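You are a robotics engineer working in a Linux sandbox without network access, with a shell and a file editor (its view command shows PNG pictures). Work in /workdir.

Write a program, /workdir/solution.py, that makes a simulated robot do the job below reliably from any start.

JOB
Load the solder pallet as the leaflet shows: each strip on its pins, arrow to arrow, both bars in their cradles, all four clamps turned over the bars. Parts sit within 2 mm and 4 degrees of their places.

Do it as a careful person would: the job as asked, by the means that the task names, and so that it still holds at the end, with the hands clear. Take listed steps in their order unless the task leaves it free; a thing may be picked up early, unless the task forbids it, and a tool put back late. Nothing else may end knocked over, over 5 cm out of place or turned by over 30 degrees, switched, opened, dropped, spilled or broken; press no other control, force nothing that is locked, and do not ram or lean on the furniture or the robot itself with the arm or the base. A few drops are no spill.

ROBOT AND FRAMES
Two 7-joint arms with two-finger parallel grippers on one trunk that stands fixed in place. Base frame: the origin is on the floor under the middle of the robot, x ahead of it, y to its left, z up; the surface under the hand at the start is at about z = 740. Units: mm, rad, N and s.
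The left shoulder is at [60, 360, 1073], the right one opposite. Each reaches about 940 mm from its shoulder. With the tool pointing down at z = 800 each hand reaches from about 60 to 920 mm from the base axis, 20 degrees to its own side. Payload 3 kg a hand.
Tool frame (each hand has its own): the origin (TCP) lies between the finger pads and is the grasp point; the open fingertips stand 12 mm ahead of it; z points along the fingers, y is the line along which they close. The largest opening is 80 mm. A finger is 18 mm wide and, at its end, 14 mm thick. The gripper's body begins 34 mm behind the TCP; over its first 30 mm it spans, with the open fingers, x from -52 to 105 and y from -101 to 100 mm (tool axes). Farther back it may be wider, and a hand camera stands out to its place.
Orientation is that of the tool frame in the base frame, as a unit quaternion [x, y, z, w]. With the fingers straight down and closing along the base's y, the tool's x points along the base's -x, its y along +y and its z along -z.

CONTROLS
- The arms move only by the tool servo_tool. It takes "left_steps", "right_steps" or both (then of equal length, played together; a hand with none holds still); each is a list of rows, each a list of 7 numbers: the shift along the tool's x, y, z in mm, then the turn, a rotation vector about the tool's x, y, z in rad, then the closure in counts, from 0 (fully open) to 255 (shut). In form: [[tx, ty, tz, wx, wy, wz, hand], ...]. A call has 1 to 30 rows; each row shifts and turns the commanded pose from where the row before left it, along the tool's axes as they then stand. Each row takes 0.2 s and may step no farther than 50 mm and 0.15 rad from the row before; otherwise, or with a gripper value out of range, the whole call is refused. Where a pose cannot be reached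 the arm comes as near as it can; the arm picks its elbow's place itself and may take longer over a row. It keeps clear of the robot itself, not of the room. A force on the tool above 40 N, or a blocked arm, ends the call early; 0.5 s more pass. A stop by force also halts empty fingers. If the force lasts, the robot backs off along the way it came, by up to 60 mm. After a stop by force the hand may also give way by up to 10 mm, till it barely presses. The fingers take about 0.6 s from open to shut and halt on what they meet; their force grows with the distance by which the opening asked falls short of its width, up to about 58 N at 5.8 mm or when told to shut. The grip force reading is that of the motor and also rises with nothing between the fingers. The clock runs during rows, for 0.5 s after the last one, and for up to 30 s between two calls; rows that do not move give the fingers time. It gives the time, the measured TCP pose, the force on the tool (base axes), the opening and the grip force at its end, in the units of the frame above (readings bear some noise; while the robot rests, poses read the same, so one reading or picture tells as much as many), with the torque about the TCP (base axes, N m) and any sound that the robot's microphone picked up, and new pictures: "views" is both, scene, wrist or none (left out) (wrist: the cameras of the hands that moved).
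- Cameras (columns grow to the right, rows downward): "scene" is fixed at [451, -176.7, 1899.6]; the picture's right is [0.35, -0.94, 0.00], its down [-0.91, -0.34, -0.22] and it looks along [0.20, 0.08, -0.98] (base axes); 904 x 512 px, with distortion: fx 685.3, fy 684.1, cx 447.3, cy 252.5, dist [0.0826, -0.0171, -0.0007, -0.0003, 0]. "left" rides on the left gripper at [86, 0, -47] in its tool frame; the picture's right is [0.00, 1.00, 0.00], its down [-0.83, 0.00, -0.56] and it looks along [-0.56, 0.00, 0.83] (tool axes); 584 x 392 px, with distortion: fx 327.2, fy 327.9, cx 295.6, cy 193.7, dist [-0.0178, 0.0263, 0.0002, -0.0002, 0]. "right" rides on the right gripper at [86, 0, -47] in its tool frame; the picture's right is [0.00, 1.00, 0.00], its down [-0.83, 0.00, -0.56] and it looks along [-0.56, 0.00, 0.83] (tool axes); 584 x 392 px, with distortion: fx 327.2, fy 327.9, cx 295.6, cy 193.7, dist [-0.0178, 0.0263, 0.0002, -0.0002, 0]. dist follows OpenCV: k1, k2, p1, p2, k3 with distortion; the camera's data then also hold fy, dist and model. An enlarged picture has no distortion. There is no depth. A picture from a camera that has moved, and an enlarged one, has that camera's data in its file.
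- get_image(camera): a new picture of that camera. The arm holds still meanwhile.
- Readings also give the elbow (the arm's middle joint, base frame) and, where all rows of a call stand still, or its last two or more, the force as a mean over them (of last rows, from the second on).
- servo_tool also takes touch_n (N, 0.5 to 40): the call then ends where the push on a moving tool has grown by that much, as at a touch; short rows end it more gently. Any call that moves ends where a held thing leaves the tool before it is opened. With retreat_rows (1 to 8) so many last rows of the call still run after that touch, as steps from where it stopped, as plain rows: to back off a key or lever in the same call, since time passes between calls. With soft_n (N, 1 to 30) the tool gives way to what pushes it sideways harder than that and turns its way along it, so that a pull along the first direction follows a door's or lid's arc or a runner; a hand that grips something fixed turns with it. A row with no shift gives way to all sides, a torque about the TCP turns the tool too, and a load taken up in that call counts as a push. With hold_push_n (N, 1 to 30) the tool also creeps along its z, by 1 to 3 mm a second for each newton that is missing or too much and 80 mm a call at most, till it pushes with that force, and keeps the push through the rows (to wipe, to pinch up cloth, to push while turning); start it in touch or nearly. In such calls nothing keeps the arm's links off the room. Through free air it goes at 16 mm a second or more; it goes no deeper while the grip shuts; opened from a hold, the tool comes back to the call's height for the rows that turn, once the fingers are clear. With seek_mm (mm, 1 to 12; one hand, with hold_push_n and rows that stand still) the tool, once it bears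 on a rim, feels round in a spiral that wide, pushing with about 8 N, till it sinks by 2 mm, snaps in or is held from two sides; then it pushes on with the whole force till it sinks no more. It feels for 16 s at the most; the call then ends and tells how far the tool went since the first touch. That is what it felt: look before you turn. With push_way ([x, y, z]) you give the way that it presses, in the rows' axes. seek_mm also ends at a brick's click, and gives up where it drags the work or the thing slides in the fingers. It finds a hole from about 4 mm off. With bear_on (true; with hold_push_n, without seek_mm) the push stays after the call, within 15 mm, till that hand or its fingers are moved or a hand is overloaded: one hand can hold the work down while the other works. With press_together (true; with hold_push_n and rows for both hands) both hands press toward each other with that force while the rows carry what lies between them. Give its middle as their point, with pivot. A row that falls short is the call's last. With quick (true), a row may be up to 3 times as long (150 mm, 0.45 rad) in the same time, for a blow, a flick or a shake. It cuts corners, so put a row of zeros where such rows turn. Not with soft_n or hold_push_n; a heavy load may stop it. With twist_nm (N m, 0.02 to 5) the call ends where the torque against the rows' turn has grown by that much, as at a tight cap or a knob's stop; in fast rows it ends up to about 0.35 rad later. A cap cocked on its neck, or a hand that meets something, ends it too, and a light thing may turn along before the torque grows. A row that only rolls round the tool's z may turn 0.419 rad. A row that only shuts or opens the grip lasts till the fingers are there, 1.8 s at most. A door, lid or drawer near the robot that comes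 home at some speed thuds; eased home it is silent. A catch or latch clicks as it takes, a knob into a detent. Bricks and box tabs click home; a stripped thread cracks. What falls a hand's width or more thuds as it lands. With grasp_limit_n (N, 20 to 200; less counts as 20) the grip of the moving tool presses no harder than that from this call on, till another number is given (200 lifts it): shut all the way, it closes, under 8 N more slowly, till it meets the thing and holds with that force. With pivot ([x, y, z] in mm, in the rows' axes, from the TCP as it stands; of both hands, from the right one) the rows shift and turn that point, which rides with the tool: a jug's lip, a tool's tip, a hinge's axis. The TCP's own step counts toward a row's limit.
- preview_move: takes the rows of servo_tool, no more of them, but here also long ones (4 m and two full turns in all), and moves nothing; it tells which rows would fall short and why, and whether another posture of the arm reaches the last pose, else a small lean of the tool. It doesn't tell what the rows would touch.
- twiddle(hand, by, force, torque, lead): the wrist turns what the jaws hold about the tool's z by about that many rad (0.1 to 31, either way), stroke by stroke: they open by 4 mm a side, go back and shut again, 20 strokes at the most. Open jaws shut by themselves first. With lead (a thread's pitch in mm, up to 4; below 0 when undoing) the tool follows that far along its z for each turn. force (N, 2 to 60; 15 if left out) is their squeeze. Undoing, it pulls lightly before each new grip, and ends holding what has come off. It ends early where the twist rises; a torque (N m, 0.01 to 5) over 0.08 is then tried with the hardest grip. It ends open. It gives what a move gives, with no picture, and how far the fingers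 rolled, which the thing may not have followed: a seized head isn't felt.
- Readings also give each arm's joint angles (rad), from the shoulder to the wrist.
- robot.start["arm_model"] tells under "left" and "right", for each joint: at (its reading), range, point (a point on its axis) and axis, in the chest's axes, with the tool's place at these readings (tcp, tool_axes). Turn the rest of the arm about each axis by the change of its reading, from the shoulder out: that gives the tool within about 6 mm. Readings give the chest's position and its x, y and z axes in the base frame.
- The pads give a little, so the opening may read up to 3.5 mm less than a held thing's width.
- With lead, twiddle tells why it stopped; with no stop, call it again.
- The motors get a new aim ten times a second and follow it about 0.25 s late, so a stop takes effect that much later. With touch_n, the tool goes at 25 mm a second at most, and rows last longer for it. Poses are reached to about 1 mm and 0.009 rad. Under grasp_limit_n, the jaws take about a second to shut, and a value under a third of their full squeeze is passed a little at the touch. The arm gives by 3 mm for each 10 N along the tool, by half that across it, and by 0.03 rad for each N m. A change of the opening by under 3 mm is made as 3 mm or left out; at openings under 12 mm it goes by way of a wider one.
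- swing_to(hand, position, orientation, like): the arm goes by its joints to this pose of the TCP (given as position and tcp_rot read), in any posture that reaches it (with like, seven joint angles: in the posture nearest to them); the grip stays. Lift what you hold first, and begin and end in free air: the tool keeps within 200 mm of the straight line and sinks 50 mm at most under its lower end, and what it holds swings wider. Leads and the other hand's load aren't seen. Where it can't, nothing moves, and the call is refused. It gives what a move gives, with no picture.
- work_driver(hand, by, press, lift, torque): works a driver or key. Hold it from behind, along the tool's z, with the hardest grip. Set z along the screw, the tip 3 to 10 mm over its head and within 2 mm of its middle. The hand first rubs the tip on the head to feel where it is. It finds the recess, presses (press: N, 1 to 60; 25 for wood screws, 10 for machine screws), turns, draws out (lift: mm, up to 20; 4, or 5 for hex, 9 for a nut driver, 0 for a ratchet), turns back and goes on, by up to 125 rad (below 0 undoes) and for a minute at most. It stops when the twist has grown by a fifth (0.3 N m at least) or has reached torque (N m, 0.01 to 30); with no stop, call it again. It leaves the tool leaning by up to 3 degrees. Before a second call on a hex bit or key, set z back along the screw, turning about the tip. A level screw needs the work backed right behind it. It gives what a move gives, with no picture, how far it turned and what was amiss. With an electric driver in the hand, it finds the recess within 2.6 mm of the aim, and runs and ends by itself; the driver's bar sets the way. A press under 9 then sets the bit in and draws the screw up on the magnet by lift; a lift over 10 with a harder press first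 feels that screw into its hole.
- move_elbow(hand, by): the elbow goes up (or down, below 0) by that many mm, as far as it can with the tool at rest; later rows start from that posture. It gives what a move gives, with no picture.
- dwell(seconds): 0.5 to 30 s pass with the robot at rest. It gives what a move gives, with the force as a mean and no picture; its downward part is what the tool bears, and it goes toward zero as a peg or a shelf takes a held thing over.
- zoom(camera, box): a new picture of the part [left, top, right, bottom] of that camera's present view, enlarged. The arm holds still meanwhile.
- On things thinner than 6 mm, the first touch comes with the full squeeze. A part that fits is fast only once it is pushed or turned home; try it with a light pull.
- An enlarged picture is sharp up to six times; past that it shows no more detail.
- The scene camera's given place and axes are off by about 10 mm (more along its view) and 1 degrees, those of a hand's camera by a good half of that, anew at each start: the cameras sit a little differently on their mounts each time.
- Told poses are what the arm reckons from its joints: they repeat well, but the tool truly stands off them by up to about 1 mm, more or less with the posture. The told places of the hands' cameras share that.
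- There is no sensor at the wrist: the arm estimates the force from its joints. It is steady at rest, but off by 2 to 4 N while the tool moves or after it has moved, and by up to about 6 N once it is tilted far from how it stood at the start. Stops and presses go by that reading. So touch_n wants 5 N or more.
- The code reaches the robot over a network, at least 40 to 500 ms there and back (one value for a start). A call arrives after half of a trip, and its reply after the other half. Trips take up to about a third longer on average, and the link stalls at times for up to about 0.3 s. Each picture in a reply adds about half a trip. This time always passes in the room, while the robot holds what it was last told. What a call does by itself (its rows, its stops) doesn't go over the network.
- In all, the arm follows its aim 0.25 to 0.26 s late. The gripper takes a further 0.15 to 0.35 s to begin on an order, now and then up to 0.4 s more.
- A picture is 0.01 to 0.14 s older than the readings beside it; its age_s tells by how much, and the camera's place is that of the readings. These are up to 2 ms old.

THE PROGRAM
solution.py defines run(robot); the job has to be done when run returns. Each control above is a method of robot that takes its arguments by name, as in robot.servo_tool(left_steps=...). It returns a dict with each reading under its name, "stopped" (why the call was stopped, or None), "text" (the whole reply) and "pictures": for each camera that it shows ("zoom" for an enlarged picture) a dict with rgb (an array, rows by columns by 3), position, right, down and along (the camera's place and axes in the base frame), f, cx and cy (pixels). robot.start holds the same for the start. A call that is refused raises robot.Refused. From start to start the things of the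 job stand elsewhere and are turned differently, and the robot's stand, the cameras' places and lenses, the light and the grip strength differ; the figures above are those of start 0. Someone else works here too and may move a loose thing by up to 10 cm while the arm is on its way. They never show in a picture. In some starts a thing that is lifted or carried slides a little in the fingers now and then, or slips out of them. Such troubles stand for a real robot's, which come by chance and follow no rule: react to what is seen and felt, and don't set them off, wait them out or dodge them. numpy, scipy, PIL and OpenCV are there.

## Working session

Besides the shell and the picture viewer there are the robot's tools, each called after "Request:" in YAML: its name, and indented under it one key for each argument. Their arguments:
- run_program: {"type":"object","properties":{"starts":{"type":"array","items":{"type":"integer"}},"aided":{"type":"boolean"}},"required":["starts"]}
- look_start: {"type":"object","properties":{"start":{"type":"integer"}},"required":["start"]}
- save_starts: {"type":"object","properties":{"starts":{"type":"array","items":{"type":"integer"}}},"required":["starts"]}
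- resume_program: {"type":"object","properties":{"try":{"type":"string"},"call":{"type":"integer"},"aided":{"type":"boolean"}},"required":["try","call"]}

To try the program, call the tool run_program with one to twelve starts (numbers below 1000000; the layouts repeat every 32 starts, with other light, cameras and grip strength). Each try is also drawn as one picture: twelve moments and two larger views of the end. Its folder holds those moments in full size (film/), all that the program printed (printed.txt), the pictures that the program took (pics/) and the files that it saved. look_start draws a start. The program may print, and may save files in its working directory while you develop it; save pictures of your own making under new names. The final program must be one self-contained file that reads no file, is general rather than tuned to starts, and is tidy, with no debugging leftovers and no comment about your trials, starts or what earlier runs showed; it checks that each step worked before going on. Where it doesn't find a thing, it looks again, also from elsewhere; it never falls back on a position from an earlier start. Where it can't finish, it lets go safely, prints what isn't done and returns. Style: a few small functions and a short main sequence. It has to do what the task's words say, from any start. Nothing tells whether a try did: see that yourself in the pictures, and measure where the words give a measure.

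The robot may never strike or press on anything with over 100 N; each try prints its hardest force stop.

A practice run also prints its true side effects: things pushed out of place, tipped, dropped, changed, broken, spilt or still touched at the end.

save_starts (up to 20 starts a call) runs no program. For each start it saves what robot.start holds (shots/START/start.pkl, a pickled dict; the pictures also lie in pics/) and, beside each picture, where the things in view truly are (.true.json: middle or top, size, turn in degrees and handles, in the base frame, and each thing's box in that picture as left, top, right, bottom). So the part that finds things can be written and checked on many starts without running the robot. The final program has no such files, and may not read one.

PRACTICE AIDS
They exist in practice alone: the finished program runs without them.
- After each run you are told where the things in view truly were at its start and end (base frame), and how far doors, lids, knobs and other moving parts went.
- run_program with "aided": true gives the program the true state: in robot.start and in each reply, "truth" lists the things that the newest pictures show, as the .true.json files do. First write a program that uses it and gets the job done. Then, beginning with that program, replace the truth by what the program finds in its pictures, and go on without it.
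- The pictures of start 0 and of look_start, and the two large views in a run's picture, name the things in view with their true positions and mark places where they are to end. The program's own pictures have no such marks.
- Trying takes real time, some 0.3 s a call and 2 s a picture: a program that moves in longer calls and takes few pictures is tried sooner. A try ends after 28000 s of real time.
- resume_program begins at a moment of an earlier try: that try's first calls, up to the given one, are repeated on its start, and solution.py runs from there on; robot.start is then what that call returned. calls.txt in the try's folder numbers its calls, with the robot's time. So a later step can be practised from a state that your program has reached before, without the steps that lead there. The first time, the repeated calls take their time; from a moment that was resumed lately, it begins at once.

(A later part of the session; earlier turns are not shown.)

```bash
cd /workdir && cat src/4_arm.py src/5_bench.py
```

```text
# ---------------------------------------------------------------- one arm

WRIST_OFFSET, WRIST_LENGTH = 88, 207
MAX_STRETCH, MAX_ROLL = 712, 150 * DEG
PLAY = 8.5
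CAMERA = frame(86, 0, -47, ry=-34.2 * DEG)
# Points on the gripper's body and camera that come nearest to things, in the tool frame.
HAND = np.vstack([underside(box(0, 0, 33, 102, -34, 0), 14), underside(box(85, 0, 12, 16, -37, 0), 12),
                  corners(box(27, 0, 79, 16, -100, -55)), corners(box(0, 0, 33, 102, -100, -60))])


def fingers(opening):
    right = np.vstack([underside(box(0, 7.5, 9, 7.5, 12, 0), 8), underside(box(0, 20, 10, 6, -8, 0), 10)])
    right[:, 1] += opening / 2
    return np.vstack([right, right * [1, -1, 1]])


class Arm:
    """Moves one hand along straight lines. aim is the commanded pose, pose the measured one."""

    def __init__(self, robot, hand):
        self.robot, self.hand, self.side = robot, hand, 1 if hand == "left" else -1
        self.shoulder = np.add(robot.start["chest position"], robot.start["arm_model"][hand]["point"][0])
        self.porch, self.rest = (frame(380, self.side * y, 1050) @ DOWN for y in (230, 430))
        self.mount, self.gains, self.table = np.zeros(6), np.ones(3), None
        self.read(robot.start)
        self.aim, self.opening = self.pose, 80
        self.held, self.grasp, self.span = None, None, None

    def read(self, reply):
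        turn = Rotation.from_quat(reply[self.hand + "_tcp_rot"]).as_rotvec()
        self.pose = frame(*reply[self.hand + "_position"], *turn)
        self.width, self.joints = reply[self.hand + "_width"], reply[self.hand + "_joint angles"]
        self.force = np.array(reply[self.hand + "_force"])

    def look(self):
        picture = self.robot.get_image(camera=self.hand)["pictures"][self.hand]
        return View(picture, self.pose, self.width, self.mount, self.gains)

    def bearing(self, pose):
        return np.arctan2(pose[1, 3] - self.shoulder[1], pose[0, 3] - self.shoulder[0])

    def split(self, pose):
        """Place, lean and yaw of a tool pose; the yaw is the one within the last joint's range."""
        axis = np.cross([0, 0, -1], pose[:3, 2])
        lean = axis * np.arctan2(norm(axis), -pose[2, 2]) / max(norm(axis), 1e-9)
        middle = self.bearing(pose) - self.side * 45 * DEG
        return np.r_[pose[:3, 3], lean[:2], middle + wrap(heading(frame(0, 0, 0, *-lean) @ pose @ DOWN) - middle)]

    def stretch(self, pose):
        """How far from the shoulder the wrist has to be."""
        reach = pose[:3, 3] - WRIST_LENGTH * pose[:3, 2] - self.shoulder
        along = reach @ pose[:3, 2]
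        return np.hypot(np.sqrt(reach @ reach - along ** 2) - WRIST_OFFSET, along)

    def reaches(self, pose, slack=0):
        stretch, bearing = self.stretch(pose), self.bearing(pose)
        outward = max(pose[0, 2] * np.cos(bearing) + pose[1, 2] * np.sin(bearing), 0)
        return (260 + 500 * outward - slack < stretch < MAX_STRETCH + slack and self.side * pose[1, 3] > -260 - slack
                and abs(self.split(pose)[5] - bearing + self.side * 45 * DEG) < MAX_ROLL + slack * DEG)

    def shape(self):
        """The low points of the hand and of what it holds, in the tool frame."""
        points = [HAND, fingers(max(self.width, self.opening))]
        if self.held is not None:
            points.append(apply(inv(self.grasp), footprint(self.held, 0) - [0, 0, self.held.doubt]))
        return np.vstack(points)

    def path(self, stops, step):
        poses = [stops[0]]
        for start, end in zip(stops, stops[1:]):
            start, end = self.split(start), self.split(end)
            count = int(max(norm((end - start)[:3]) / step, norm((end - start)[3:]) / 0.12)) + 1
            poses += [frame(*q[:5]) @ frame(rz=q[5]) @ DOWN for q in np.linspace(start, end, count + 1)[1:]]
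        return poses

    def move(self, *stops, step=45, opening=None, **options):
        """Go through the stops; False if the arm was stopped or ended far from the last one."""
        self.opening = self.opening if opening is None else opening
        poses = self.path([self.aim, *stops, stops[-1]], step)
        rows = [[*map(float, unframe(inv(a) @ b)), 255 * (1 - self.opening / 80)] for a, b in zip(poses, poses[1:])]
        for first in range(0, len(rows), 30):
            reply = self.robot.servo_tool(**{self.hand + "_steps": rows[first:first + 30]}, **options)
            self.read(reply)
            if reply["stopped"]:
                break
        miss = unframe(inv(stops[-1]) @ self.pose)
        arrived = not reply["stopped"] and norm(miss[:3]) < 7 and norm(miss[3:]) < 5 * DEG
        self.aim = stops[-1] if arrived else self.pose
        return arrived

    def resting(self):
        return apart(self.pose, self.rest) < 30

    def unwind(self):
        """At rest, bring the elbow back over the shoulder; it drifts round as the hand goes to and fro."""
        turn = Rotation.from_matrix(self.rest[:3, :3]).as_quat()
        with suppress(self.robot.Refused):
            self.read(self.robot.swing_to(hand=self.hand, position=self.rest[:3, 3].tolist(), orientation=turn.tolist(),
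                                          like=[0, -0.7, 0, 2.8, 0, 1.1, 0]))
            self.aim = self.pose

    def approach(self, goal, *heights):
        """Sink in stages to just over the goal, taking up the arm's own error at each."""
        for height in heights:
            self.aim = self.pose
            if not self.move(raised(goal, height), step=10, touch_n=18):
                return

    def jaws(self, opening):
        self.opening = opening
        self.read(self.robot.servo_tool(**{self.hand + "_steps": [[0, 0, 0, 0, 0, 0, 255 * (1 - opening / 80)]]}))

    def lower(self, goal, step, force=10):
        """Go down gently; returns how far above the goal the hand has ended."""
        self.aim = self.pose
        self.move(raised(goal, self.pose[2, 3] - goal[2, 3] - step), goal, step=step, touch_n=force)
        return self.pose[2, 3] - goal[2, 3]

    def rise(self, height):
        self.move(raised(self.aim, height), step=12)

    def grip(self, model, grasp, span):
        """Shut the fingers on a part; grasp is the tool's pose in its frame. Opens again after a miss."""
        self.jaws(0)
        self.held, self.grasp, self.span = model, grasp, span
        if not self.has_part():
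            self.jaws(span + PLAY)

    def let_go(self, play):
        self.jaws(min(self.span + play, 80))
        self.held = None

    def has_part(self):
        if self.held is not None and not -1.5 < self.span - self.width < 3.5 + self.held.doubt:
            self.held = None
        return self.held is not None


# ---------------------------------------------------------------- the bench and the way over it

# From the pallet's middle: how far the free room extends sideways and backwards, and the lane in front.
BENCH_HALF_WIDTH, BENCH_DEPTH, LANE = 640, 285, -170
CELL = 3
CELLS = level_grid(np.arange(150, 1300, CELL), np.arange(-1000, 800, CELL), TABLE)


class Unfinished(Exception):
    """The job cannot be carried on."""


def cell_of(points):
    index = np.rint((points[..., :2] - CELLS[0, 0, :2]) / CELL).astype(int)
    return np.clip(index, 0, np.array(CELLS.shape[:2]) - 1)


def lookup(layer, points):
    return layer[tuple(cell_of(points).T)]


def paint(layer, pose, block, margin):
    """Raise the layer to the box's top, over its footprint and a margin around it."""
    points = apply(pose, corners(block + [[-margin, -margin, 0], [margin, margin, 0]]))
    mask = cv2.fillConvexPoly(np.zeros(layer.shape, np.uint8), cv2.convexHull(np.int32(cell_of(points)[:, ::-1])), 1)
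    np.maximum(layer, points[:, 2].max(), out=layer, where=mask > 0)


def clearance(heights, pose, points):
    points = apply(pose, points)
    return (points[:, 2] - lookup(heights, points)).min()


class Bench:
    """What is known of the table: the pallet's pose, the loose parts, the filled seats and the shut clamps.

    Snags are the tool poses at which a grip has failed since a part was last lifted.
    """

    def __init__(self, robot):
        self.arms = [Arm(robot, "right"), Arm(robot, "left")]
        self.pallet, self.loose, self.filled, self.shut = None, [], set(), set()
        self.snags = []
        self.seen, self.bare = np.zeros((2, *CELLS.shape[:2]), bool)
        self.backdrop = np.full(CELLS.shape[:2], TABLE)

    def missing(self):
        """The kinds of part that are needed and not known to lie anywhere."""
        needed = Counter(seat.model for seat in SEATS if seat not in self.filled)
        return list(needed - Counter(UPRIGHT[part.model.name] for part in self.loose))

    def lacks(self, part):
        return UPRIGHT[part.model.name] in self.missing() and not any(known.covers(part.pose) for known in self.loose)

    def note(self, sightings):
        """Take the best of the (merit, part) sightings for the missing parts."""
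        for merit, part in sorted(sightings, key=lambda sighting: -sighting[0]):
            if merit and self.lacks(part):
                self.loose.append(part)

    def loaded(self, without=None):
        return [(self.pallet @ seat.pose, block) for seat in self.filled if seat is not without
                for block in seat.model.boxes]

    def solids(self, without=None):
        return self.loaded() + [(part.pose, block) for part in [Part(PALLET, self.pallet), *self.loose]
                                if part is not without for block in chain(part.model.boxes, part.model.pins)]

    def heights(self, without=None, margin=3):
        """The top of everything but one part, for each cell. Anything may stand beside the bench."""
        layer = self.backdrop.copy()
        if self.pallet is not None:
            layer[abs(CELLS[..., 1] - self.pallet[1, 3]) > BENCH_HALF_WIDTH] = TABLE + 600
            for pose, block in self.solids(without):
                paint(layer, pose, block, margin)
        return layer


def routes(bench, arm, goal):
    """Stops on ways to the goal, best first. A part goes low, so that it cannot fall far, and round the clamps."""
    start, shape = arm.porch if arm.resting() else arm.aim, arm.shape()

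    def above(pose, level, pull=0):
        inward = frame(rz=arm.bearing(pose))[:2, 0] * -min(pull, max(arm.stretch(pose) - 450, 0))
        return frame(*inward, max(TABLE + level - apply(pose, shape)[:, 2].min(), 0)) @ pose

    if arm.held is not None and apart(start, goal) > 40:
        gates = [frame(min(bench.pallet[0, 3] + LANE - pose[0, 3], 0)) @ pose for pose in (start, goal)]
        for detour in ([], gates[1:], gates):
            if all(map(arm.reaches, detour)):
                yield [above(pose, 28) for pose in (start, *detour, goal)]
    for level, pull in product((62, 120, 200), (0, 80, 160, 240)):
        yield [above(start, level), above(start, level, pull), above(goal, level, pull), above(goal, level)]


def travel(bench, arm, goal, opening=None):
    """Go up, over everything and down to the goal. The other arm, and a twisted one, first go to rest."""
    for each in bench.arms if goal is not arm.rest else ():
        if abs(each.joints[0]) > 1.3 or each is not arm and not each.resting():
            travel(bench, each, each.rest)
    arm.opening = arm.opening if opening is None else opening
    heights, shape = bench.heights(), arm.shape()
    for stops in routes(bench, arm, arm.porch if goal is arm.rest else goal):
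        if all(arm.stretch(pose) < MAX_STRETCH + 5 and clearance(heights, pose, shape) > 5
               for pose in arm.path(stops, 20)[1:-1]):
            break
    arrived = arm.move(*stops, goal, step=45 if arm.held is None else 35)
    if goal is arm.rest:
        arm.unwind()
    return arrived


def vantage(bench, arm, target, height, turn=0, pitch=10):
    """A pose from which the camera faces the target from this height, near this turn and pitch."""
    heights = bench.heights()
    choices = product(range(-180, 181, 15), range(-35, 31, 5), (0, 60, 120))
    for t, p, back in sorted(choices, key=lambda c: abs(c[0] - turn) + 3 * abs(c[1] - pitch) + 2 * c[2]):
        bearing = frame(rz=arm.bearing(target))
        pose = bearing @ frame(rz=t * DEG) @ DOWN @ frame(ry=p * DEG)
        camera = pose @ CAMERA
        pose[:3, 3] = target[:3, 3] + camera[:3, 2] * height / camera[2, 2] - camera[:3, 3] - back * bearing[:3, 0]
        if arm.reaches(pose, -8) and clearance(heights, pose, np.vstack([HAND, fingers(80)])) > 25:
            return pose
    return None


def look_at(bench, arm, target, height, turn=0, pitch=10):
    pose = vantage(bench, arm, target, height, turn, pitch)
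    if pose is not None:
        travel(bench, arm, pose, opening=80)
    return arm.look()


def free_arm(bench, pose):
    return min(bench.arms, key=lambda arm: (arm.held is not None, norm(pose[:2, 3] - arm.shoulder[:2])))


# ---------------------------------------------------------------- looking around

def search_pallet(bench):
    """Look for the pallet where it was last seen, then all over the table."""
    places = [frame(x, y, TABLE) for x in (680, 520) for y in (-150, 200, -450)]
    for place in ([] if bench.pallet is None else [bench.pallet]) + places:
        view = look_at(bench, free_arm(bench, place), place, 380)
        fit = find_pallet(view, place[:2, 3], 320)
        if fit:
            bench.pallet = level_pose(fit.pose, TABLE if bench.pallet is None else bench.pallet[2, 3])
            return view
    raise Unfinished("the pallet was not found")


def track_pallet(bench, view, blockers=()):
    """The pallet's pose as this picture shows it and its strips, or None if it is not where it was."""
    strips = [seat.model.edges + np.pad(seat.pose[:3, 3], (0, 5)) for seat in bench.filled if seat.model is not BAR]
    model = replace(PALLET, edges=np.vstack([PALLET.edges, *strips]))
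    fits = [align(view, model, bench.pallet, LEVEL, spans, bench.loaded() + list(blockers))
            for spans in ((4, 3, 2), (12, 6, 3, 2))]
    fit = max(fits, key=lambda fit: fit.evidence)
    if fit.detail < 0.5 or fit.quality < 1.0:
        return None
    bench.pallet = level_pose(fit.pose, bench.pallet[2, 3])
    return fit.pose


def is_at(model, pose, goal, tolerance):
    points = corners(model.boxes[0])
    miss = apply(pose, points) - apply(goal, points)
    return norm(miss[:, :2], axis=1).max() < tolerance and abs(miss[:, 2]).max() < tolerance + 1.2


def is_seated(bench, view, pallet, seat):
    """Whether the picture shows a part of the right kind lying in this seat."""
    goal = pallet @ seat.pose
    fit = align(view, seat.model, goal, FLAT if seat.model is BAR else ASKEW, (4, 3, 2), bench.loaded(without=seat))
    return fit.outline > 0.6 and fit.detail > 0.4 and is_at(seat.model, fit.pose, goal, 1.8)


def check_seats(bench):
    """Look at each row of the pallet, twice if a part seems to be gone, and note the filled seats."""
    search_pallet(bench)
    for row in ROWS:
        seats, seated = [seat for seat in SEATS[::-1] if seat.pose[0, 3] == row], set()
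        for turn in (0, 60):
            place = bench.pallet @ frame(row)
            arm = free_arm(bench, place)
            view = look_at(bench, arm, place, 190, turn * arm.side, pitch=20)
            pallet = track_pallet(bench, view)
            for seat in seats if pallet is not None else ():
                if is_seated(bench, view, pallet, seat):
                    seated.add(seat)
                    bench.filled.add(seat)
            gone = bench.filled.intersection(seats) - seated
            if pallet is not None and not gone:
                break
        if pallet is not None:
            bench.filled -= gone


def calibrate(bench, arm):
    """Find the camera's true mount and white balance from several views of the empty pallet."""
    for _ in range(3):
        sights = []
        for height, turn, pitch in ((230, 0, 25), (200, 75 * arm.side, 10), (170, 0, -10),
                                    (200, -70 * arm.side, 10), (230, -150 * arm.side, 20), (170, -20 * arm.side, 10)):
            view = look_at(bench, arm, bench.pallet, height, turn, pitch)
            fit = find_pallet(view, bench.pallet[:2, 3], 140, [bench.pallet])
            if fit:
                sights.append((view, fit.marks, fit.pose))
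        sights = [sight for sight in sights if apart(sight[2], sights[-1][2]) < 30]
        if len(sights) >= 4 and fit_mount(bench, arm, sights) < 1.0:
            view = sights[0][0]
            plate, table = (np.median(sample(view.rgb, view.pixels(apply(sights[0][2], [points])))[0], 0)
                            for points in ([(x, y, PLATE) for x in (-25, 0, 25) for y in (-120, -100, 100, 120)],
                                           [(x + dx, y, 0) for x in ROWS for dx in (-12, 0) for y in COLUMNS]))
            arm.gains = plate.mean() / plate
            arm.table = table * arm.gains
            return
        search_pallet(bench)
    raise Unfinished(f"the {arm.hand} camera could not be calibrated")


def fit_mount(bench, arm, sights):
    """Fit the mount and the pallet's pose to the views' marks; returns the error in pixels."""
    start = level_pose(sights[-1][2], bench.pallet[2, 3])
    give = np.array([10, 10, 15, 0.03, 0.03, 0.03, 1e3, 1e3, 0.5, 0.002, 0.002, 10])

    def errors(x):
        return np.concatenate([misses(view, marks, start @ frame(*x[6:]), view.told @ frame(*x[:6])) * 0.3
                               for view, marks, _ in sights] + [x / give])

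    fit = least_squares(errors, np.zeros(12), x_scale=give.clip(0, 1))
    error = fit.fun[:-12].std() / 0.3
    if error < 1.0:
        pallet = start @ frame(*fit.x[6:])
        arm.mount, bench.pallet = fit.x[:6], level_pose(pallet, pallet[2, 3])
    return error


def loose_parts(bench, arm, view, model, place, radius, guesses=()):
    """(merit, part) for all that looks like this kind of part, near the place and not in a filled seat."""
    seats = [view.silhouette(bench.pallet @ seat.pose, *model.boxes) for seat in bench.filled if seat.model is model]

    def seated(part):
        shape = view.silhouette(part.pose, *part.model.boxes)
        return any((shape & seat).sum() > 0.7 * shape.sum() for seat in seats)

    roughs = candidates(view, model, table_colour(view, arm.table), place[:2, 3], radius, 6, seats) + list(guesses)
    fits = [fit_part(view, model, rough, bench.pallet) for rough in roughs if not seated(Part(model, rough))]
    return [(merit, part) for merit, part in fits if not seated(part)]


def in_the_open(bench, part):
    """Whether mostly table or pallet surrounds the part, as it does not for a print on the leaflet."""
    half = part.model.boxes[0][1, :2]
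    around = footprint(part.model, 28)
    around = apply(level_pose(part.pose, TABLE), around[(abs(around[:, :2]) > half + 12).any(1)])
    over_pallet = (abs(apply(inv(bench.pallet), around)[:, :2]) < PALLET.boxes[0][1, :2] + 5).all(1)
    return (lookup(bench.bare, around) | over_pallet).mean() > 0.65


def sweep(bench, views):
    """Look over the table from above. Notes the parts that lie free; returns all that may be a part."""
    sightings = []
    for x, y, height in views:
        arm, place = bench.arms[y > 0], bench.pallet @ frame(x, y)
        view = look_at(bench, arm, place, height)
        rgb, valid = top_view(view, CELLS)
        bench.seen |= valid
        bench.bare |= (valid & table_like(rgb, table_colour(view, arm.table))
                       & (CELLS[..., 0] < bench.pallet[0, 3] + BENCH_DEPTH))
        sightings += [(merit * lies_free(view, part, arm.table), part) for model in bench.missing()
                      for merit, part in loose_parts(bench, arm, view, model, place, 380)]
    bench.note(sightings)
    map_backdrop(bench)
    return [part for _, part in sightings]


def inspect(bench, suspects, turn):
    """Look from close by at what may be a missing part that has fallen on the pallet, against something or over."""
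    visited = []
    for part in sorted(suspects, key=lambda part: apart(part.pose, bench.pallet)):
        if (bench.lacks(part) and in_the_open(bench, part)
                and not any(other.model is part.model and apart(other.pose, part.pose) < 30 for other in visited)):
            visited.append(part)
            arm = free_arm(bench, part.pose)
            view = look_at(bench, arm, part.pose, 180, turn * arm.side, pitch=20)
            sightings = loose_parts(bench, arm, view, UPRIGHT[part.model.name], part.pose, 130, [part.pose])
            bench.note([sighting for sighting in sightings if in_the_open(bench, sighting[1])])
            map_backdrop(bench)


def survey(bench):
    """Find the loose parts, the bare table and what stands behind the pallet; look harder while one is missing."""
    check_seats(bench)
    bench.loose, bench.seen[:], bench.bare[:] = [], False, False
    wide = [(0, y, 400) for y in (-350, -120, 120, 350)]
    near = [(x, y, 300) for y in (440, 240, 50, -50, -240, -440) for x in (-130, 130)]
    for views, turn in ((wide, 0), (near, 70)):
        inspect(bench, sweep(bench, views), turn)
        if not bench.missing():
            return


def map_backdrop(bench):
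    """Take whatever is behind the pallet, and neither table nor part, to rise like the leaflet."""
    known = np.zeros(CELLS.shape[:2])
    for pose, block in bench.solids():
        paint(known, pose, block, 14)
    behind = CELLS[..., 0] > bench.pallet[0, 3] + 125
    standing = np.uint8(bench.seen & ~bench.bare & behind & (known == 0))
    standing = cv2.morphologyEx(standing, cv2.MORPH_OPEN, np.ones((9, 9)))
    depth = np.maximum.accumulate(cv2.dilate(standing, np.ones((1, 7))), 0).cumsum(0) * CELL
    bench.backdrop = TABLE + np.minimum(2.0 * depth, 280)
```

```bash
cd /workdir && cat src/6_plans.py src/7_steps.py src/8_main.py
```

```text
# ---------------------------------------------------------------- planning

@dataclass
class Carry:
    """An arm takes the part, seen as lying at start, by a grasp: to its seat, or else to a spot."""
    cost: float
    arm: Arm
    part: Part
    start: np.ndarray
    grasp: np.ndarray
    span: float
    spot: np.ndarray = None


@dataclass
class Drag:
    """An arm presses its shut fingertips on the part and draws it over the table by shift."""
    arm: Arm
    part: Part
    press: np.ndarray
    shift: np.ndarray


@cache
def grasps(model):
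    """(cost, tool pose in the part's frame, span) for each way to grip it, easiest first."""
    ways = []
    for (cost, span, tips), turn, pitch in product(model.grips, (0, np.pi), np.arange(-15, 26, 5) * DEG):
        tool = frame(z=12 * np.cos(pitch) + 9 * abs(np.sin(pitch))) @ DOWN @ frame(ry=pitch)
        ways.append((cost + max(pitch, -2 * pitch) / (5 * DEG), frame(rz=turn) @ tips @ tool, span))
    return sorted(ways, key=lambda way: way[0])


@cache
def open_hand(span):
    return np.vstack([HAND, fingers(span + PLAY)])


def fits(arm, heights, pose, points, slack=0):
    return arm.reaches(pose, slack) and clearance(heights, pose, points) > 1


def takes(bench, part, heights, slack=0):
    """The ways to pick the part up, easiest first. A bar may be taken either way round."""
    starts = [part.pose] + [part.pose @ HALF_TURN] * (part.model in (BAR, LEANING_BAR))
    for (cost, grasp, span), arm, start in product(grasps(part.model), bench.arms, starts):
        pose = start @ grasp
        snagged = any(apart(pose, snag) < 8 and abs(pose[:3, 1] @ snag[:3, 1]) > 0.9 for snag in bench.snags)
        if not snagged and fits(arm, heights, pose, open_hand(span), slack):
            yield Carry(cost, arm, part, start, grasp, span)


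def can_seat(bench, arm, heights, seat, grasp, span, slack=0):
    """Whether this grasp takes a part to the seat; fingers at a strip's ends would cover its holes."""
    return span == seat.model.grips[0][1] and fits(arm, heights, bench.pallet @ seat.pose @ grasp, HAND, slack)


def plan_direct(bench, part, seat):
    """Carry the part straight to its seat or, if it is not upright, to where it is set right."""
    heights = bench.heights(part)
    return next((take for take in takes(bench, part, heights) if part.model is not seat.model
                 or can_seat(bench, take.arm, heights, seat, take.grasp, take.span)), None)


def free_spots(bench, model, heights, *near):
    """Poses on the bare table with room for the part and the fingers, by their distance from these."""
    taken = ~bench.bare | (heights > TABLE)
    places = [frame(x, y, bench.pallet[2, 3]) for x in range(420, 860, 30) for y in range(-600, 400, 30)]
    outline = footprint(model, (15, 38 - model.boxes[0][1, 1]))
    for place in sorted(places, key=lambda place: sum(apart(place, pose) for pose in near)):
        if not lookup(taken, place[None, :3, 3])[0]:
            spots = (place @ frame(rz=turn * DEG) for turn in sorted(range(-150, 181, 30), key=abs))
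            yield from (spot for spot in spots if not lookup(taken, apply(spot, outline)).any())


def plan_staging(bench, part, seat):
    """Carry the part to a spot from which one arm can take it to its seat."""
    heights = bench.heights(part)
    firsts = list(islice(takes(bench, part, heights), 10))
    seconds = [(arm, grasp, span) for (_, grasp, span), arm in product(grasps(seat.model), bench.arms)
               if can_seat(bench, arm, heights, seat, grasp, span, -2)][:4]
    for spot in free_spots(bench, part.model, heights, part.pose, bench.pallet @ seat.pose) if firsts else ():
        if any(fits(arm, heights, spot @ grasp, open_hand(span), -10) for arm, grasp, span in seconds):
            for take in firsts:
                if fits(take.arm, heights, spot @ take.grasp, open_hand(take.span), -10):
                    return replace(take, spot=spot)
    return None


def plan_drag(bench, part):
    """Draw a part that no grasp reaches, and away from what it touches, to where one does."""
    heights, shape = bench.heights(part), np.vstack([HAND, fingers(0)])
    arm, flat = free_arm(bench, part.pose), level_pose(part.pose, bench.pallet[2, 3])
    presses = []
    for lean, turn, along in product((15, 22, 28, 34, 40, 45), (0, 20, -20, 40, -40, 60, -60),
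                                     (0, 30, -30, 55, -55) if part.model.is_bar else (0, 15, -15)):
        point = apply(part.pose, [along, 0, part.model.boxes[-1][1, 2]])
        presses.append(frame(*point, rz=arm.bearing(flat) + np.pi + turn * DEG) @ DOWN
                       @ frame(ry=lean * DEG) @ frame(9, 0, -12))
    presses = [press for press in presses if fits(arm, heights, raised(press, -2), shape)]
    outline = apply(flat, footprint(part.model, 2))
    for length, turn in product((50, 80, 110, 140, 180), sorted(range(-170, 181, 10), key=abs)):
        way = -length * frame(rz=arm.bearing(flat) + turn * DEG)[:3, 0]
        shifts = [frame(*way * share) for share in np.linspace(0, 1, 11)]
        overlaps = [(lookup(heights, apply(shift, outline)) > TABLE + 5).mean() for shift in shifts]
        end = shifts[-1] @ flat
        if (overlaps[0] < 0.5 and overlaps[-1] == 0 and np.diff(overlaps).max() <= 0
                and end[0, 3] > bench.pallet[0, 3] + LANE - 30):
            ends = islice(takes(bench, Part(part.model, end), heights, -12), 1)
            for _, press in product(ends, presses):
                if all(fits(arm, heights, shift @ press, shape) for shift in shifts):
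                    return Drag(arm, part, press, shifts[-1])
    return None


def plan(bench, seat):
    """The next move that brings a part of the right kind to this seat or nearer to it."""
    parts = sorted((part for part in bench.loose if part.model.name == seat.model.name),
                   key=lambda part: apart(part.pose, bench.pallet @ seat.pose))
    parts = [part for part in parts if on_pallet(bench.pallet, part)] or parts
    direct = [carry for carry in (plan_direct(bench, part, seat) for part in parts) if carry]
    others = chain((plan_staging(bench, part, seat) for part in parts), (plan_drag(bench, part) for part in parts))
    return min(direct, key=lambda carry: carry.cost) if direct else next(filter(None, others), None)


# ---------------------------------------------------------------- handling the parts

def spot_again(bench, arm, part, expected):
    """Take the part's pose from a new picture of the hand's camera, if it is about where expected."""
    sightings = loose_parts(bench, arm, arm.look(), UPRIGHT[part.model.name], expected, 40, [expected])
    merit, found = max((sighting for sighting in sightings if apart(sighting[1].pose, expected) < 40),
                       key=lambda sighting: sighting[0], default=(0, None))
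    if merit:
        backwards = found.model in (BAR, LEANING_BAR) and found.pose[:3, 0] @ expected[:3, 0] < 0
        part.model, part.pose = found.model, found.pose @ HALF_TURN if backwards else found.pose
    return merit > 0


def pick(bench, carry):
    """Look at the part from close by, grip it and lift it."""
    arm, part, model, start = carry.arm, carry.part, carry.part.model, carry.start
    for _ in range(3):
        travel(bench, arm, raised(start @ carry.grasp, 90 if model.is_bar else 55), opening=carry.span + PLAY)
        if not spot_again(bench, arm, part, start):
            survey(bench)
            return False
        goal = part.pose @ carry.grasp
        if part.model is not model or not fits(arm, bench.heights(part), goal, open_hand(carry.span), 5):
            return False
        if apart(part.pose, start) < 12 and abs(wrap(heading(part.pose) - heading(start))) < 10 * DEG:
            break
        start = part.pose
    arm.approach(goal, 22)
    if arm.lower(goal, 3) < (9 if model.is_bar else 3):
        squared = unframe(inv(goal) @ arm.pose) * (1, 0, 1, 0, 1, 0)
        arm.grip(model, carry.grasp @ frame(*squared), carry.span)
    bench.snags = [] if arm.has_part() else bench.snags + [goal]
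    arm.rise(25)
    if not arm.has_part():
        survey(bench)
        return False
    bench.loose.remove(part)
    return True


def check_grip(arm, view):
    """Measure how the part sits in the fingers; returns its pose, or None."""
    pose = find_held(view, arm.held, arm.pose @ inv(arm.grasp)) if arm.has_part() else None
    if pose is not None:
        arm.grasp = inv(pose) @ arm.pose
    return pose


def release(arm):
    arm.let_go(5)
    arm.rise(50)


def put_down(bench, arm, spot):
    """Stand the held part on the table."""
    model = arm.held
    travel(bench, arm, raised(spot @ arm.grasp, 25))
    check_grip(arm, arm.look())
    if not arm.has_part():
        return False
    if arm.lower(raised(spot @ arm.grasp, -1), 2) > 5:
        arm.rise(30)
        return False
    release(arm)
    bench.loose.append(Part(model, spot))
    return True


def set_aside(bench, arm):
    """Put what the hand holds on the nearest free spot, or else on whatever is under it."""
    tried = []
    while arm.has_part() and len(tried) < 4:
        heights = bench.heights()
        spot = next((spot for spot in free_spots(bench, arm.held, heights, arm.pose)
                     if all(apart(spot, other) > 100 for other in tried)
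                     and fits(arm, heights, spot @ arm.grasp, open_hand(arm.span), -10)), None)
        if spot is None:
            break
        tried.append(spot)
        put_down(bench, arm, spot)
    if arm.has_part():
        arm.lower(level_pose(arm.pose @ inv(arm.grasp), TABLE) @ arm.grasp, 4)
        release(arm)


def handover(bench, giver):
    """The giver's pose, and the other hand's grasp from the overturned part's top, at its far end."""
    model, meeting = giver.held, (590, min(bench.pallet[1, 3] + 150, 0), TABLE + 240)
    given = inv(model.righted) @ giver.grasp
    taken = frame(np.sign(given[0, 3]) * model.grips[0][2][0, 3], 0, 17, rz=np.pi * (given[0, 0] > 0)) @ DOWN
    if not model.is_bar:
        return frame(*meeting, rx=-giver.side * 90 * DEG) @ DOWN, taken
    across = frame(rz=-giver.side * 90 * DEG) @ DOWN
    top_ahead = (across @ inv(given))[0, 2] > 0
    return frame(0, giver.side * 60) @ frame(*meeting, ry=-90 * DEG * top_ahead) @ across, taken @ HALF_TURN


def turn_over(bench, giver):
    """Pass an overturned part to the other hand, which stands it on its foot."""
    model, taker = giver.held, next(arm for arm in bench.arms if arm is not giver)
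    upright, (meeting, taken) = UPRIGHT[model.name], handover(bench, giver)
    giver.rise(100)
    if travel(bench, giver, meeting) and giver.has_part():
        goal = giver.pose @ inv(giver.grasp) @ model.righted @ taken
        if taker.move(taker.porch, goal @ frame(z=-100), opening=60) and taker.move(goal, step=5, touch_n=12):
            taker.grip(upright, taken, 2 * upright.boxes[0][1, 1])
        if taker.has_part():
            giver.let_go(25)
        free = giver if taker.has_part() else taker
        free.move(free.aim @ frame(z=-100), step=15)
    set_aside(bench, taker)


def ease_down(arm, goal):
    """Lower the held part; True once it is down. A bar that rides on a cradle's edge is moved the way it is pushed."""
    bar = arm.held is BAR
    arm.approach(goal, 18, 13)
    for _ in range(3 if bar else 1):
        arm.approach(goal, 8.5)
        if not arm.has_part():
            return False
        unloaded = arm.force
        gap = arm.lower(raised(goal, -1), 1.2, 18 if bar else 10)
        push = arm.force - unloaded
        if gap < (4 if bar and norm(push[:2]) < 0.4 * push[2] else 2.5):
            return arm.has_part()
        goal = frame(*push[:2] / max(norm(push[:2]), 3)) @ goal
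        arm.rise(10)
    return False


def seat_part(bench, arm, seat):
    """Line the held part up with its pins or cradles by sight, lower it and let go once it is home."""
    model = seat.model
    hover = 40 if model is BAR else 24
    for _ in range(5):
        travel(bench, arm, raised(bench.pallet @ seat.pose @ arm.grasp, hover))
        view = arm.look()
        held = check_grip(arm, view)
        if held is None:
            return False
        pallet = track_pallet(bench, view, [(held, block) for block in model.boxes])
        if pallet is None:
            search_pallet(bench)
            continue
        goal = pallet @ seat.pose @ arm.grasp
        if not fits(arm, bench.heights(margin=0), goal, HAND, 6):
            return False
        if not is_at(model, held, raised(pallet @ seat.pose, hover), 5):
            continue
        if ease_down(arm, goal):
            # A clamp's wing may now hide the bar's end; the cradles only let it down if it is right.
            held = arm.pose @ inv(arm.grasp) if model is BAR else check_grip(arm, arm.look())
            if held is not None and is_at(model, held, pallet @ seat.pose, 2):
                release(arm)
                return True
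        if not arm.has_part():
            return False
        arm.rise(15)
    return False


def drag(bench, job):
    """Look at the part from above the fingertips, press on it and draw it nearer."""
    arm, part, before = job.arm, job.part, job.part.pose
    travel(bench, arm, raised(job.press, 60), opening=0)
    if not spot_again(bench, arm, part, before):
        return survey(bench)
    if apart(part.pose, before) < 4:
        press = raised(frame(*(part.pose - before)[:3, 3]) @ job.press, -2.5)
        arm.approach(press, 25, 12)
        if not arm.move(press, step=2, touch_n=15):
            press = raised(arm.pose, -1.5)
        arm.move(press, job.shift @ press, step=4, touch_n=20)
        part.pose = frame(*(arm.pose - press)[:2, 3]) @ part.pose
        arm.rise(60)
        if not spot_again(bench, arm, part, part.pose):
            survey(bench)


def carry_on(bench, carry, seat):
    """Take the part in the hand to its spot or its seat; False if that went wrong."""
    if carry.spot is not None:
        return put_down(bench, carry.arm, carry.spot)
    if carry.arm.held is OVERTURNED[seat.model]:
        turn_over(bench, carry.arm)
    elif carry.arm.held is seat.model and seat_part(bench, carry.arm, seat):
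        view = carry.arm.look()
        pallet = track_pallet(bench, view, [(bench.pallet @ seat.pose, block) for block in seat.model.boxes])
        if pallet is not None and is_seated(bench, view, pallet, seat):
            bench.filled.add(seat)
    return seat in bench.filled


def load(bench, seats):
    """Fill the seats in their order, going back to any that turns out to be empty."""
    effort = dict.fromkeys(seats, 0)
    while not bench.filled.issuperset(seats):
        seat = next(seat for seat in seats if seat not in bench.filled)
        job = plan(bench, seat)
        effort[seat] += 1 if job else 4
        if effort[seat] > 14:
            raise Unfinished(f"a {seat.model.name} could not be put in its place")
        if job is None:
            bench.snags = []
            survey(bench)
        elif isinstance(job, Drag):
            drag(bench, job)
        elif pick(bench, job) and not carry_on(bench, job, seat):
            set_aside(bench, job.arm)
            survey(bench)
        if bench.filled.issuperset(seats):
            check_seats(bench)


# ---------------------------------------------------------------- the clamps

def clamp_frame(pallet, clamp, angle):
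    """The clamp's pose when it has been turned by this angle from open towards shut."""
    x, side = clamp
    return pallet @ frame(x, side * CLAMP_Y, rz=-side * angle)


def clamp_angle(bench, view, clamp):
    """How far the picture shows the clamp turned towards shut, or None."""
    pallet = track_pallet(bench, view)
    if pallet is None:
        return None
    around = view.silhouette(clamp_frame(pallet, clamp, 0), box(0, 0, 20, 20, 26, 48))
    red = around & (view.rgb[..., 0] > 1.8 * view.rgb[..., 1] + 5)
    angles = np.arange(-6, 97) * DEG
    wings = (view.silhouette(clamp_frame(pallet, clamp, angle), WING) for angle in angles)
    overlaps = [(wing & red).sum() / max((wing | red).sum(), 100) for wing in wings]
    return angles[np.argmax(overlaps)] if max(overlaps) > 0.55 else None


def fork_poses(bench, arm, clamp, angles, lean, flip):
    """Tool poses with the fingers astride the wing at these angles, leaning away from the shoulder."""
    away = frame(rz=arm.bearing(clamp_frame(bench.pallet, clamp, 0)))
    tilt = away @ frame(ry=-lean) @ inv(away)
    poses = []
    for angle in angles:
        wing = clamp_frame(bench.pallet, clamp, angle) @ frame(z=45 + 12 * np.sin(lean))
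        poses.append(frame(*wing[:3, 3]) @ tilt @ frame(rz=heading(wing) + flip) @ DOWN)
    return poses


def plan_turn(bench, clamp, angle):
    """The arm, its lean and its poses for turning the clamp from this angle to a little past shut."""
    heights, angles = bench.heights(margin=0), np.linspace(angle, 103 * DEG, 12)
    arms = sorted(bench.arms, key=lambda arm: arm.stretch(clamp_frame(bench.pallet, clamp, 0) @ DOWN))
    for lean, arm, flip in product(np.arange(0, 26, 4) * DEG, arms, (0, np.pi)):
        poses = fork_poses(bench, arm, clamp, angles, lean, flip)
        if all(fits(arm, heights, pose, HAND) for pose in poses):
            return arm, lean, flip, angles
    raise Unfinished("a clamp is out of reach")


def close_clamp(bench, clamp):
    """Set the fingers loosely astride the red wing and turn it to its stop; check by sight."""
    angle = 0
    for _ in range(6):
        arm, lean, flip, angles = plan_turn(bench, clamp, angle)
        travel(bench, arm, raised(fork_poses(bench, arm, clamp, angles, lean, flip)[0], 50), opening=28)
        angle = clamp_angle(bench, arm.look(), clamp)
        if angle is None:
            search_pallet(bench)
            angle = 0
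        elif abs(angle - angles[0]) < 12 * DEG:
            poses = fork_poses(bench, arm, clamp, np.linspace(angle, angles[-1], 12), lean, flip)
            arm.approach(poses[0], 22)
            if arm.lower(poses[0], 4) < 3:
                arm.jaws(10 + 10 * np.sin(lean))
                arm.move(*poses[1:], poses[-2])
                arm.jaws(28)
            arm.rise(50)
            angle = clamp_angle(bench, arm.look(), clamp) or 0
        if angle > 84 * DEG:
            return bench.shut.add(clamp)
    raise Unfinished("a clamp could not be turned over its bar")


# ---------------------------------------------------------------- the job

def clear_hands(bench):
    for arm in sorted(bench.arms, key=lambda arm: not arm.has_part()):
        set_aside(bench, arm)
        travel(bench, arm, arm.rest, opening=80)


def report(bench):
    undone = [f"a {seat.model.name} is not in its place" for seat in SEATS if seat not in bench.filled]
    undone += ["a clamp is not turned over its bar" for clamp in CLAMPS if clamp not in bench.shut]
    print("Not done: " + "; ".join(undone) if undone else "The pallet is loaded and clamped.")


def run(robot):
    bench = Bench(robot)
    try:
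        search_pallet(bench)
        for arm in bench.arms[::-1]:
            calibrate(bench, arm)
        survey(bench)
        load(bench, STRIP_SEATS)
        load(bench, SEATS)
        for clamp in CLAMPS:
            close_clamp(bench, clamp)
        check_seats(bench)
    except (Unfinished, robot.Refused) as problem:
        print("Stopped:", problem)
    clear_hands(bench)
    report(bench)
```

```bash
cd /workdir && cat src/9_dev.py && grep -n -E "^ *(<|>)(pick|seat_part|ease_down|is_seated|find_held|check_grip|plan|survey|set_aside|put_down|check_seats|carry_on|drag)" runs/050_start536/log.txt | awk 'NR>60' | grep -v "is_seated True" | cut -c1-200 | tail -90
```

```text
# ================= development logging
import pickle as _pk, time as _tm, traceback as _tb
CAP=1100; _LOG=open('log.txt','w'); _PICS=[]; _DEPTH=[0]; _ST={}
def _fmt(v):
    if isinstance(v,np.ndarray) and v.shape==(4,4):
        z=np.degrees(np.arccos(np.clip(abs(v[2,2]),0,1)))
        return '[%.1f %.1f %.1f h%.1f t%.1f]'%(*v[:3,3],np.degrees(heading(v if v[2,2]>0 else v@DOWN)),z)
    if isinstance(v,np.ndarray): return str(v.round(2).tolist()) if v.size<13 else ''
    if isinstance(v,Part): return v.model.name+('OVER' if v.model.righted is not None else 'LEAN' if v.model.doubt else '')+_fmt(v.pose)
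    if isinstance(v,Carry): return 'Carry(%s %s %s w%.0f c%.1f %s)'%(v.arm.hand,_fmt(v.part),_fmt(v.grasp),v.span,v.cost,_fmt(v.spot))
    if isinstance(v,Drag): return 'Drag(%s %s %s %s)'%(v.arm.hand,_fmt(v.part),_fmt(v.press),_fmt(v.shift))
    if isinstance(v,Model): return v.name
    if isinstance(v,Arm): return v.hand
    if isinstance(v,(Bench,View)): return ''
    if isinstance(v,(list,tuple)): return '('+' '.join(_fmt(x) for x in v[:9])+')'
    if isinstance(v,float): return '%.2f'%v
    return str(v)
def _log(*a): _LOG.write('  '*_DEPTH[0]+' '.join(_fmt(x) for x in a)+'\n'); _LOG.flush()
def _trace(name,enter=True):
    if name not in globals(): return
    f=globals()[name]
    def g(*a,**k):
        if enter: _log('>'+name,*a)
        _DEPTH[0]+=1; t=_tm.process_time()
        try: r=f(*a,**k)
        finally: _DEPTH[0]-=1
        _log('<'+name,r,'%.1fs'%(_tm.process_time()-t)); return r
    globals()[name]=g
for _n in ('calibrate','survey','pick','seat_part','put_down','drag','close_clamp','load','search_pallet','set_aside','check_seats','sweep','turn_over'): _trace(_n)
for _n in ('fit_mount','track_pallet','find_held','plan','spot_again','clamp_angle','is_seated','spot','plan_turn'): _trace(_n,False)
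_note=Bench.note
def _note2(self,s):
    n=len(self.loose); _note(self,s); _log('noted',*self.loose[n:],'missing',*self.missing())
Bench.note=_note2
_app=Arm.approach
def _app2(self,goal,*hs):
    for h in hs:
        _app(self,goal,h); e=unframe(inv(raised(goal,h))@self.pose); _log('err',np.r_[e[:3],np.degrees(e[3:])])
Arm.approach=_app2
_al=align
def align(view,model,*a,**k):
    f=_al(view,model,*a,**k)
    c=_tb.extract_stack()[-2].name
    if c in ('track_pallet','is_seated','find_held','clamp_angle') and (c!='find_held' or f.outline>0.5): _log('fit',model,f.pose,float(f.outline),float(f.detail),len(f.marks[0]),int(f.evidence))
    return f
_cg=check_grip
def check_grip(arm,view):
    g=arm.grasp; r=_cg(arm,view)
    if r is not None:
        e=unframe(inv(arm.grasp)@g); _log('slide',arm.held,np.r_[(inv(arm.grasp)-inv(g))[:3,3],np.degrees(e[3:])])
    return r
_look=Arm.look
def _look2(self):
    v=_look(self); b=_ST.get('bench'); 
    _PICS.append(dict(pic=v.lens,tool=v.tool,width=self.width,mount=self.mount,gains=self.gains,table=self.table,hand=self.hand,pallet=b.pallet,held=self.held and self.held.name,over=self.held and self.held.righted is not None,grasp=self.grasp,filled=[SEATS.index(s) for s in b.filled],tag='/'.join(f.name for f in _tb.extract_stack()[:-1] if f.name not in('g','run','_run','<module>'))[-60:],truth=_ST.get('truth')))
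    _log('pic',len(_PICS)-1); return v
Arm.look=_look2
_binit=Bench.__init__
def _binit2(self,robot): _ST['bench']=self; _binit(self,robot)
Bench.__init__=_binit2
class _Robot:
    def __init__(s,r): s.r=r; s.start=r.start; s.Refused=r.Refused; s.n=0; _ST['truth']=r.start.get('truth')
    def __getattr__(s,n):
        def f(**k):
            rep=getattr(s.r,n)(**k); s.n+=1
            if s.n>CAP: raise SystemError("cap")
            if rep.get('truth'): _ST['truth']=rep['truth']
            if n!='get_image' and n!='preview_move':
                h='left' if 'left_steps' in k or k.get('hand')=='left' else 'right'
                a=[x for x in _ST['bench'].arms if x.hand==h][0]
                T=frame(*rep[h+'_position'],*Rotation.from_quat(rep[h+'_tcp_rot']).as_rotvec())
                snd=[l for l in rep['text'].split('\n') if 'sound' in l or 'heard' in l]
                _log('.%d'%s.n,h[0],T,'w',rep[h+'_width'],'F',str(rep[h+'_force']),'j',str([round(x,1) for x in rep[h+'_joint angles']]),'t',rep['clock'],('STOP '+rep['stopped'][:110]) if rep['stopped'] else '',*snd)
            return rep
        return f
_run=run
def run(robot):
    try: _run(_Robot(robot))
    except Exception: _log(_tb.format_exc()); raise
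    finally:
        b=_ST['bench']; _log('END',*b.loose)
        _pk.dump(dict(pics=_PICS,bare=b.bare,backdrop=b.backdrop,loose=[(p.model.name,p.pose) for p in b.loose],pallet=b.pallet,mount=[a.mount for a in b.arms]),open('pics.pkl','wb'))

TOSS={}
_co=carry_on
def carry_on(bench,carry,seat):
    k=SEATS.index(seat); arm=carry.arm
    if k in TOSS and arm.held is seat.model:
        roll,h,where=TOSS.pop(k); _log('TOSS',k)
        near=bench.pallet@frame(*where) if where else next(free_spots(bench,BAR,bench.heights(),bench.pallet@frame(-40,290)))
        yaw=min((0,np.pi),key=lambda a:abs(wrap(a-heading(arm.pose@DOWN))))
        arm.rise(100); travel(bench,arm,frame(*near[:2,3],TABLE+h,rx=-arm.side*roll*DEG)@frame(rz=yaw)@DOWN)
        arm.jaws(70); arm.has_part(); arm.rise(80)
        return False
    if DROP and k not in _DROPPED and carry.spot is None and arm.held is seat.model:
        _DROPPED.add(k); _ST['drop']=(arm,_RNG.uniform(0,1))
    try: return _co(bench,carry,seat)
    finally: _ST['drop']=None
DROP=False; _DROPPED=set(); _RNG=np.random.default_rng(int(_tm.time()))
_mv=Arm.move
def _mv2(self,*stops,**k):
    d=_ST.get('drop')
    if not d or d[0] is not self or self.held is None: return _mv(self,*stops,**k)
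    _ST['drop']=None
    poses=self.path([self.aim,*stops,stops[-1]],k.get('step',45))
    n=len(poses)-1; at=int(n*(0.45+0.55*d[1]))-3
    rows=[[*map(float,unframe(inv(a)@b)),255 if i<at else 255*(1-(self.span+12)/80)] for i,(a,b) in enumerate(zip(poses,poses[1:]))][:at+4]
    first=len(rows)%30
    for part in (rows[:first],rows[first:]):
        if part: self.read(self.robot.servo_tool(**{self.hand+'_steps':part}))
    self.aim=self.pose; self.rise(15); self.jaws(0); _log('DROP',self.held,inv(_ST['bench'].pallet)@self.pose); return False
Arm.move=_mv2
RESUME=None
if RESUME:
    def calibrate(bench,arm):
        arm.mount,arm.gains,arm.table=map(np.array,RESUME[arm.hand]); bench.filled={SEATS[i] for i in RESUME['filled']}
FORCE=None
_pd=plan_direct
def plan_direct(bench,part,seat):
    if FORCE and part.model is not seat.model:
        for t in takes(bench,part,bench.heights(part)):
            given=inv(part.model.righted)@t.grasp
            if t.arm.hand==FORCE[0] and ((frame(rz=-t.arm.side*90*DEG)@DOWN@inv(given))[0,2]>0)==FORCE[1]: return t
        _log('NOFORCE')
    return _pd(bench,part,seat)
_cc=close_clamp
def close_clamp(bench,clamp):
    if RESUME: raise Unfinished('dev')
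    return _cc(bench,clamp)
SKEW=None
_ed=ease_down
def ease_down(arm,goal):
    if arm.held is BAR and SKEW:
        goal=frame(SKEW[sum(s.model is BAR for s in _ST['bench'].filled)])@goal
    _log('>ease'); r=_ed(arm,goal); _log('<ease',r); return r
RIDE=14; _RS={'skew':0}
if RIDE:
    _ed2=ease_down
    def ease_down(arm,goal): return _ed2(arm,frame(0,_RS['skew'])@goal if arm.held is BAR else goal)
    def close_clamp(bench,clamp):
        for i in range(RIDE):
            seat=SEATS[6+i%2]; _RS['skew']=(0,1,-1)[_RNG.integers(3) if i>3 else 1+i//2]*_RNG.uniform(0.9,2.4); _log('RIDE',i,float(_RS['skew']))
            if seat in bench.filled or not bench.loose: bench.loose=[Part(BAR,bench.pallet@seat.pose)]
            bench.filled.discard(seat); part=bench.loose[0]; h=bench.heights(part)
            opts=[t for t in islice(takes(bench,part,h),60) if t.cost<3 and can_seat(bench,t.arm,h,seat,t.grasp,t.span)]
            if not opts: break
            job=opts[_RNG.integers(len(opts))]
            if pick(bench,job): carry_on(bench,job,seat); set_aside(bench,job.arm)
            bench.filled.add(seat)
            for turn in (0,60):
                place=bench.pallet@frame(seat.pose[0,3]); arm=free_arm(bench,place); v=look_at(bench,arm,place,190,turn*arm.side,pitch=20)
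                p=track_pallet(bench,v)
                if p is not None: is_seated(bench,v,p,seat)
            bench.loose=[]
        raise Unfinished('dev')
460:  <pick True 0.4s
461:  >seat_part  right green strip[-60.0 -58.0 2.8 h0.0 t0.0]
476:    <find_held [655.3 -179.4 765.0 h0.4 t0.1] 0.4s
503:    <find_held [655.1 -178.1 742.3 h0.4 t0.0] 0.4s
507:  <seat_part True 1.0s
514:  >check_seats 
525:    <is_seated False 0.0s
538:    <is_seated False 0.0s
545:  <check_seats None 0.7s
548:  <plan Carry(right bar[601.5 -419.4 739.7 h31.6 t0.0] [-36.0 0.0 18.0 h0.0 t0.0] w14 c0.0 None) 0.0s
549:  >pick  Carry(right bar[601.5 -419.4 739.7 h31.6 t0.0] [-36.0 0.0 18.0 h0.0 t0.0] w14 c0.0 None)
558:  <pick True 2.2s
559:  >seat_part  right bar[60.0 0.0 19.0 h90.0 t0.0]
563:    <find_held [773.6 -119.6 799.6 h90.2 t0.6] 0.2s
579:  <seat_part True 0.3s
586:  <plan Carry(left bar[724.5 286.3 739.7 h125.5 t0.0] [36.0 -0.0 18.0 h180.0 t0.0] w14 c0.0 None) 0.0s
587:  >pick  Carry(left bar[724.5 286.3 739.7 h125.5 t0.0] [36.0 -0.0 18.0 h180.0 t0.0] w14 c0.0 None)
598:  <pick True 2.5s
599:  >seat_part  left bar[-60.0 0.0 19.0 h90.0 t0.0]
603:    <find_held [655.7 -122.1 797.5 h90.3 t0.3] 0.2s
619:  <seat_part True 0.3s
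626:  >check_seats 
652:    <is_seated False 0.0s
665:    <is_seated False 0.0s
672:  <check_seats None 1.0s
673:  <plan None 0.0s
674:  >survey 
675:    >check_seats 
699:      <is_seated False 0.0s
706:    <check_seats None 0.7s
725:  <survey None 24.5s
726:  <plan Carry(left bar[653.2 -114.4 750.8 h90.3 t4.7] [36.0 -0.0 18.0 h180.0 t0.0] w14 c0.0 None) 0.0s
727:  >pick  Carry(left bar[653.2 -114.4 750.8 h90.3 t4.7] [36.0 -0.0 18.0 h180.0 t0.0] w14 c0.0 None)
738:  <pick True 5.6s
739:  >seat_part  left bar[-60.0 0.0 19.0 h90.0 t0.0]
743:    <find_held [654.6 -122.6 798.6 h90.4 t0.3] 0.2s
759:  <seat_part True 0.3s
766:  >check_seats 
792:    <is_seated False 0.0s
805:    <is_seated False 0.0s
812:  <check_seats None 1.0s
813:  <plan None 0.0s
814:  >survey 
815:    >check_seats 
839:      <is_seated False 0.0s
846:    <check_seats None 0.7s
865:  <survey None 23.3s
866:  <plan Carry(left bar[653.2 -114.3 751.5 h90.5 t4.6] [36.0 -0.0 18.0 h180.0 t0.0] w14 c0.0 None) 0.0s
867:  >pick  Carry(left bar[653.2 -114.3 751.5 h90.5 t4.6] [36.0 -0.0 18.0 h180.0 t0.0] w14 c0.0 None)
878:  <pick True 5.0s
879:  >seat_part  left bar[-60.0 0.0 19.0 h90.0 t0.0]
883:    <find_held [654.5 -123.0 799.0 h90.0 t0.5] 0.2s
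899:  <seat_part True 0.3s
906:  >check_seats 
932:    <is_seated False 0.0s
945:    <is_seated False 0.0s
952:  <check_seats None 1.0s
953:  <plan None 0.0s
954:>set_aside  right
955:<set_aside None 0.0s
958:>set_aside  left
959:<set_aside None 0.0s
```

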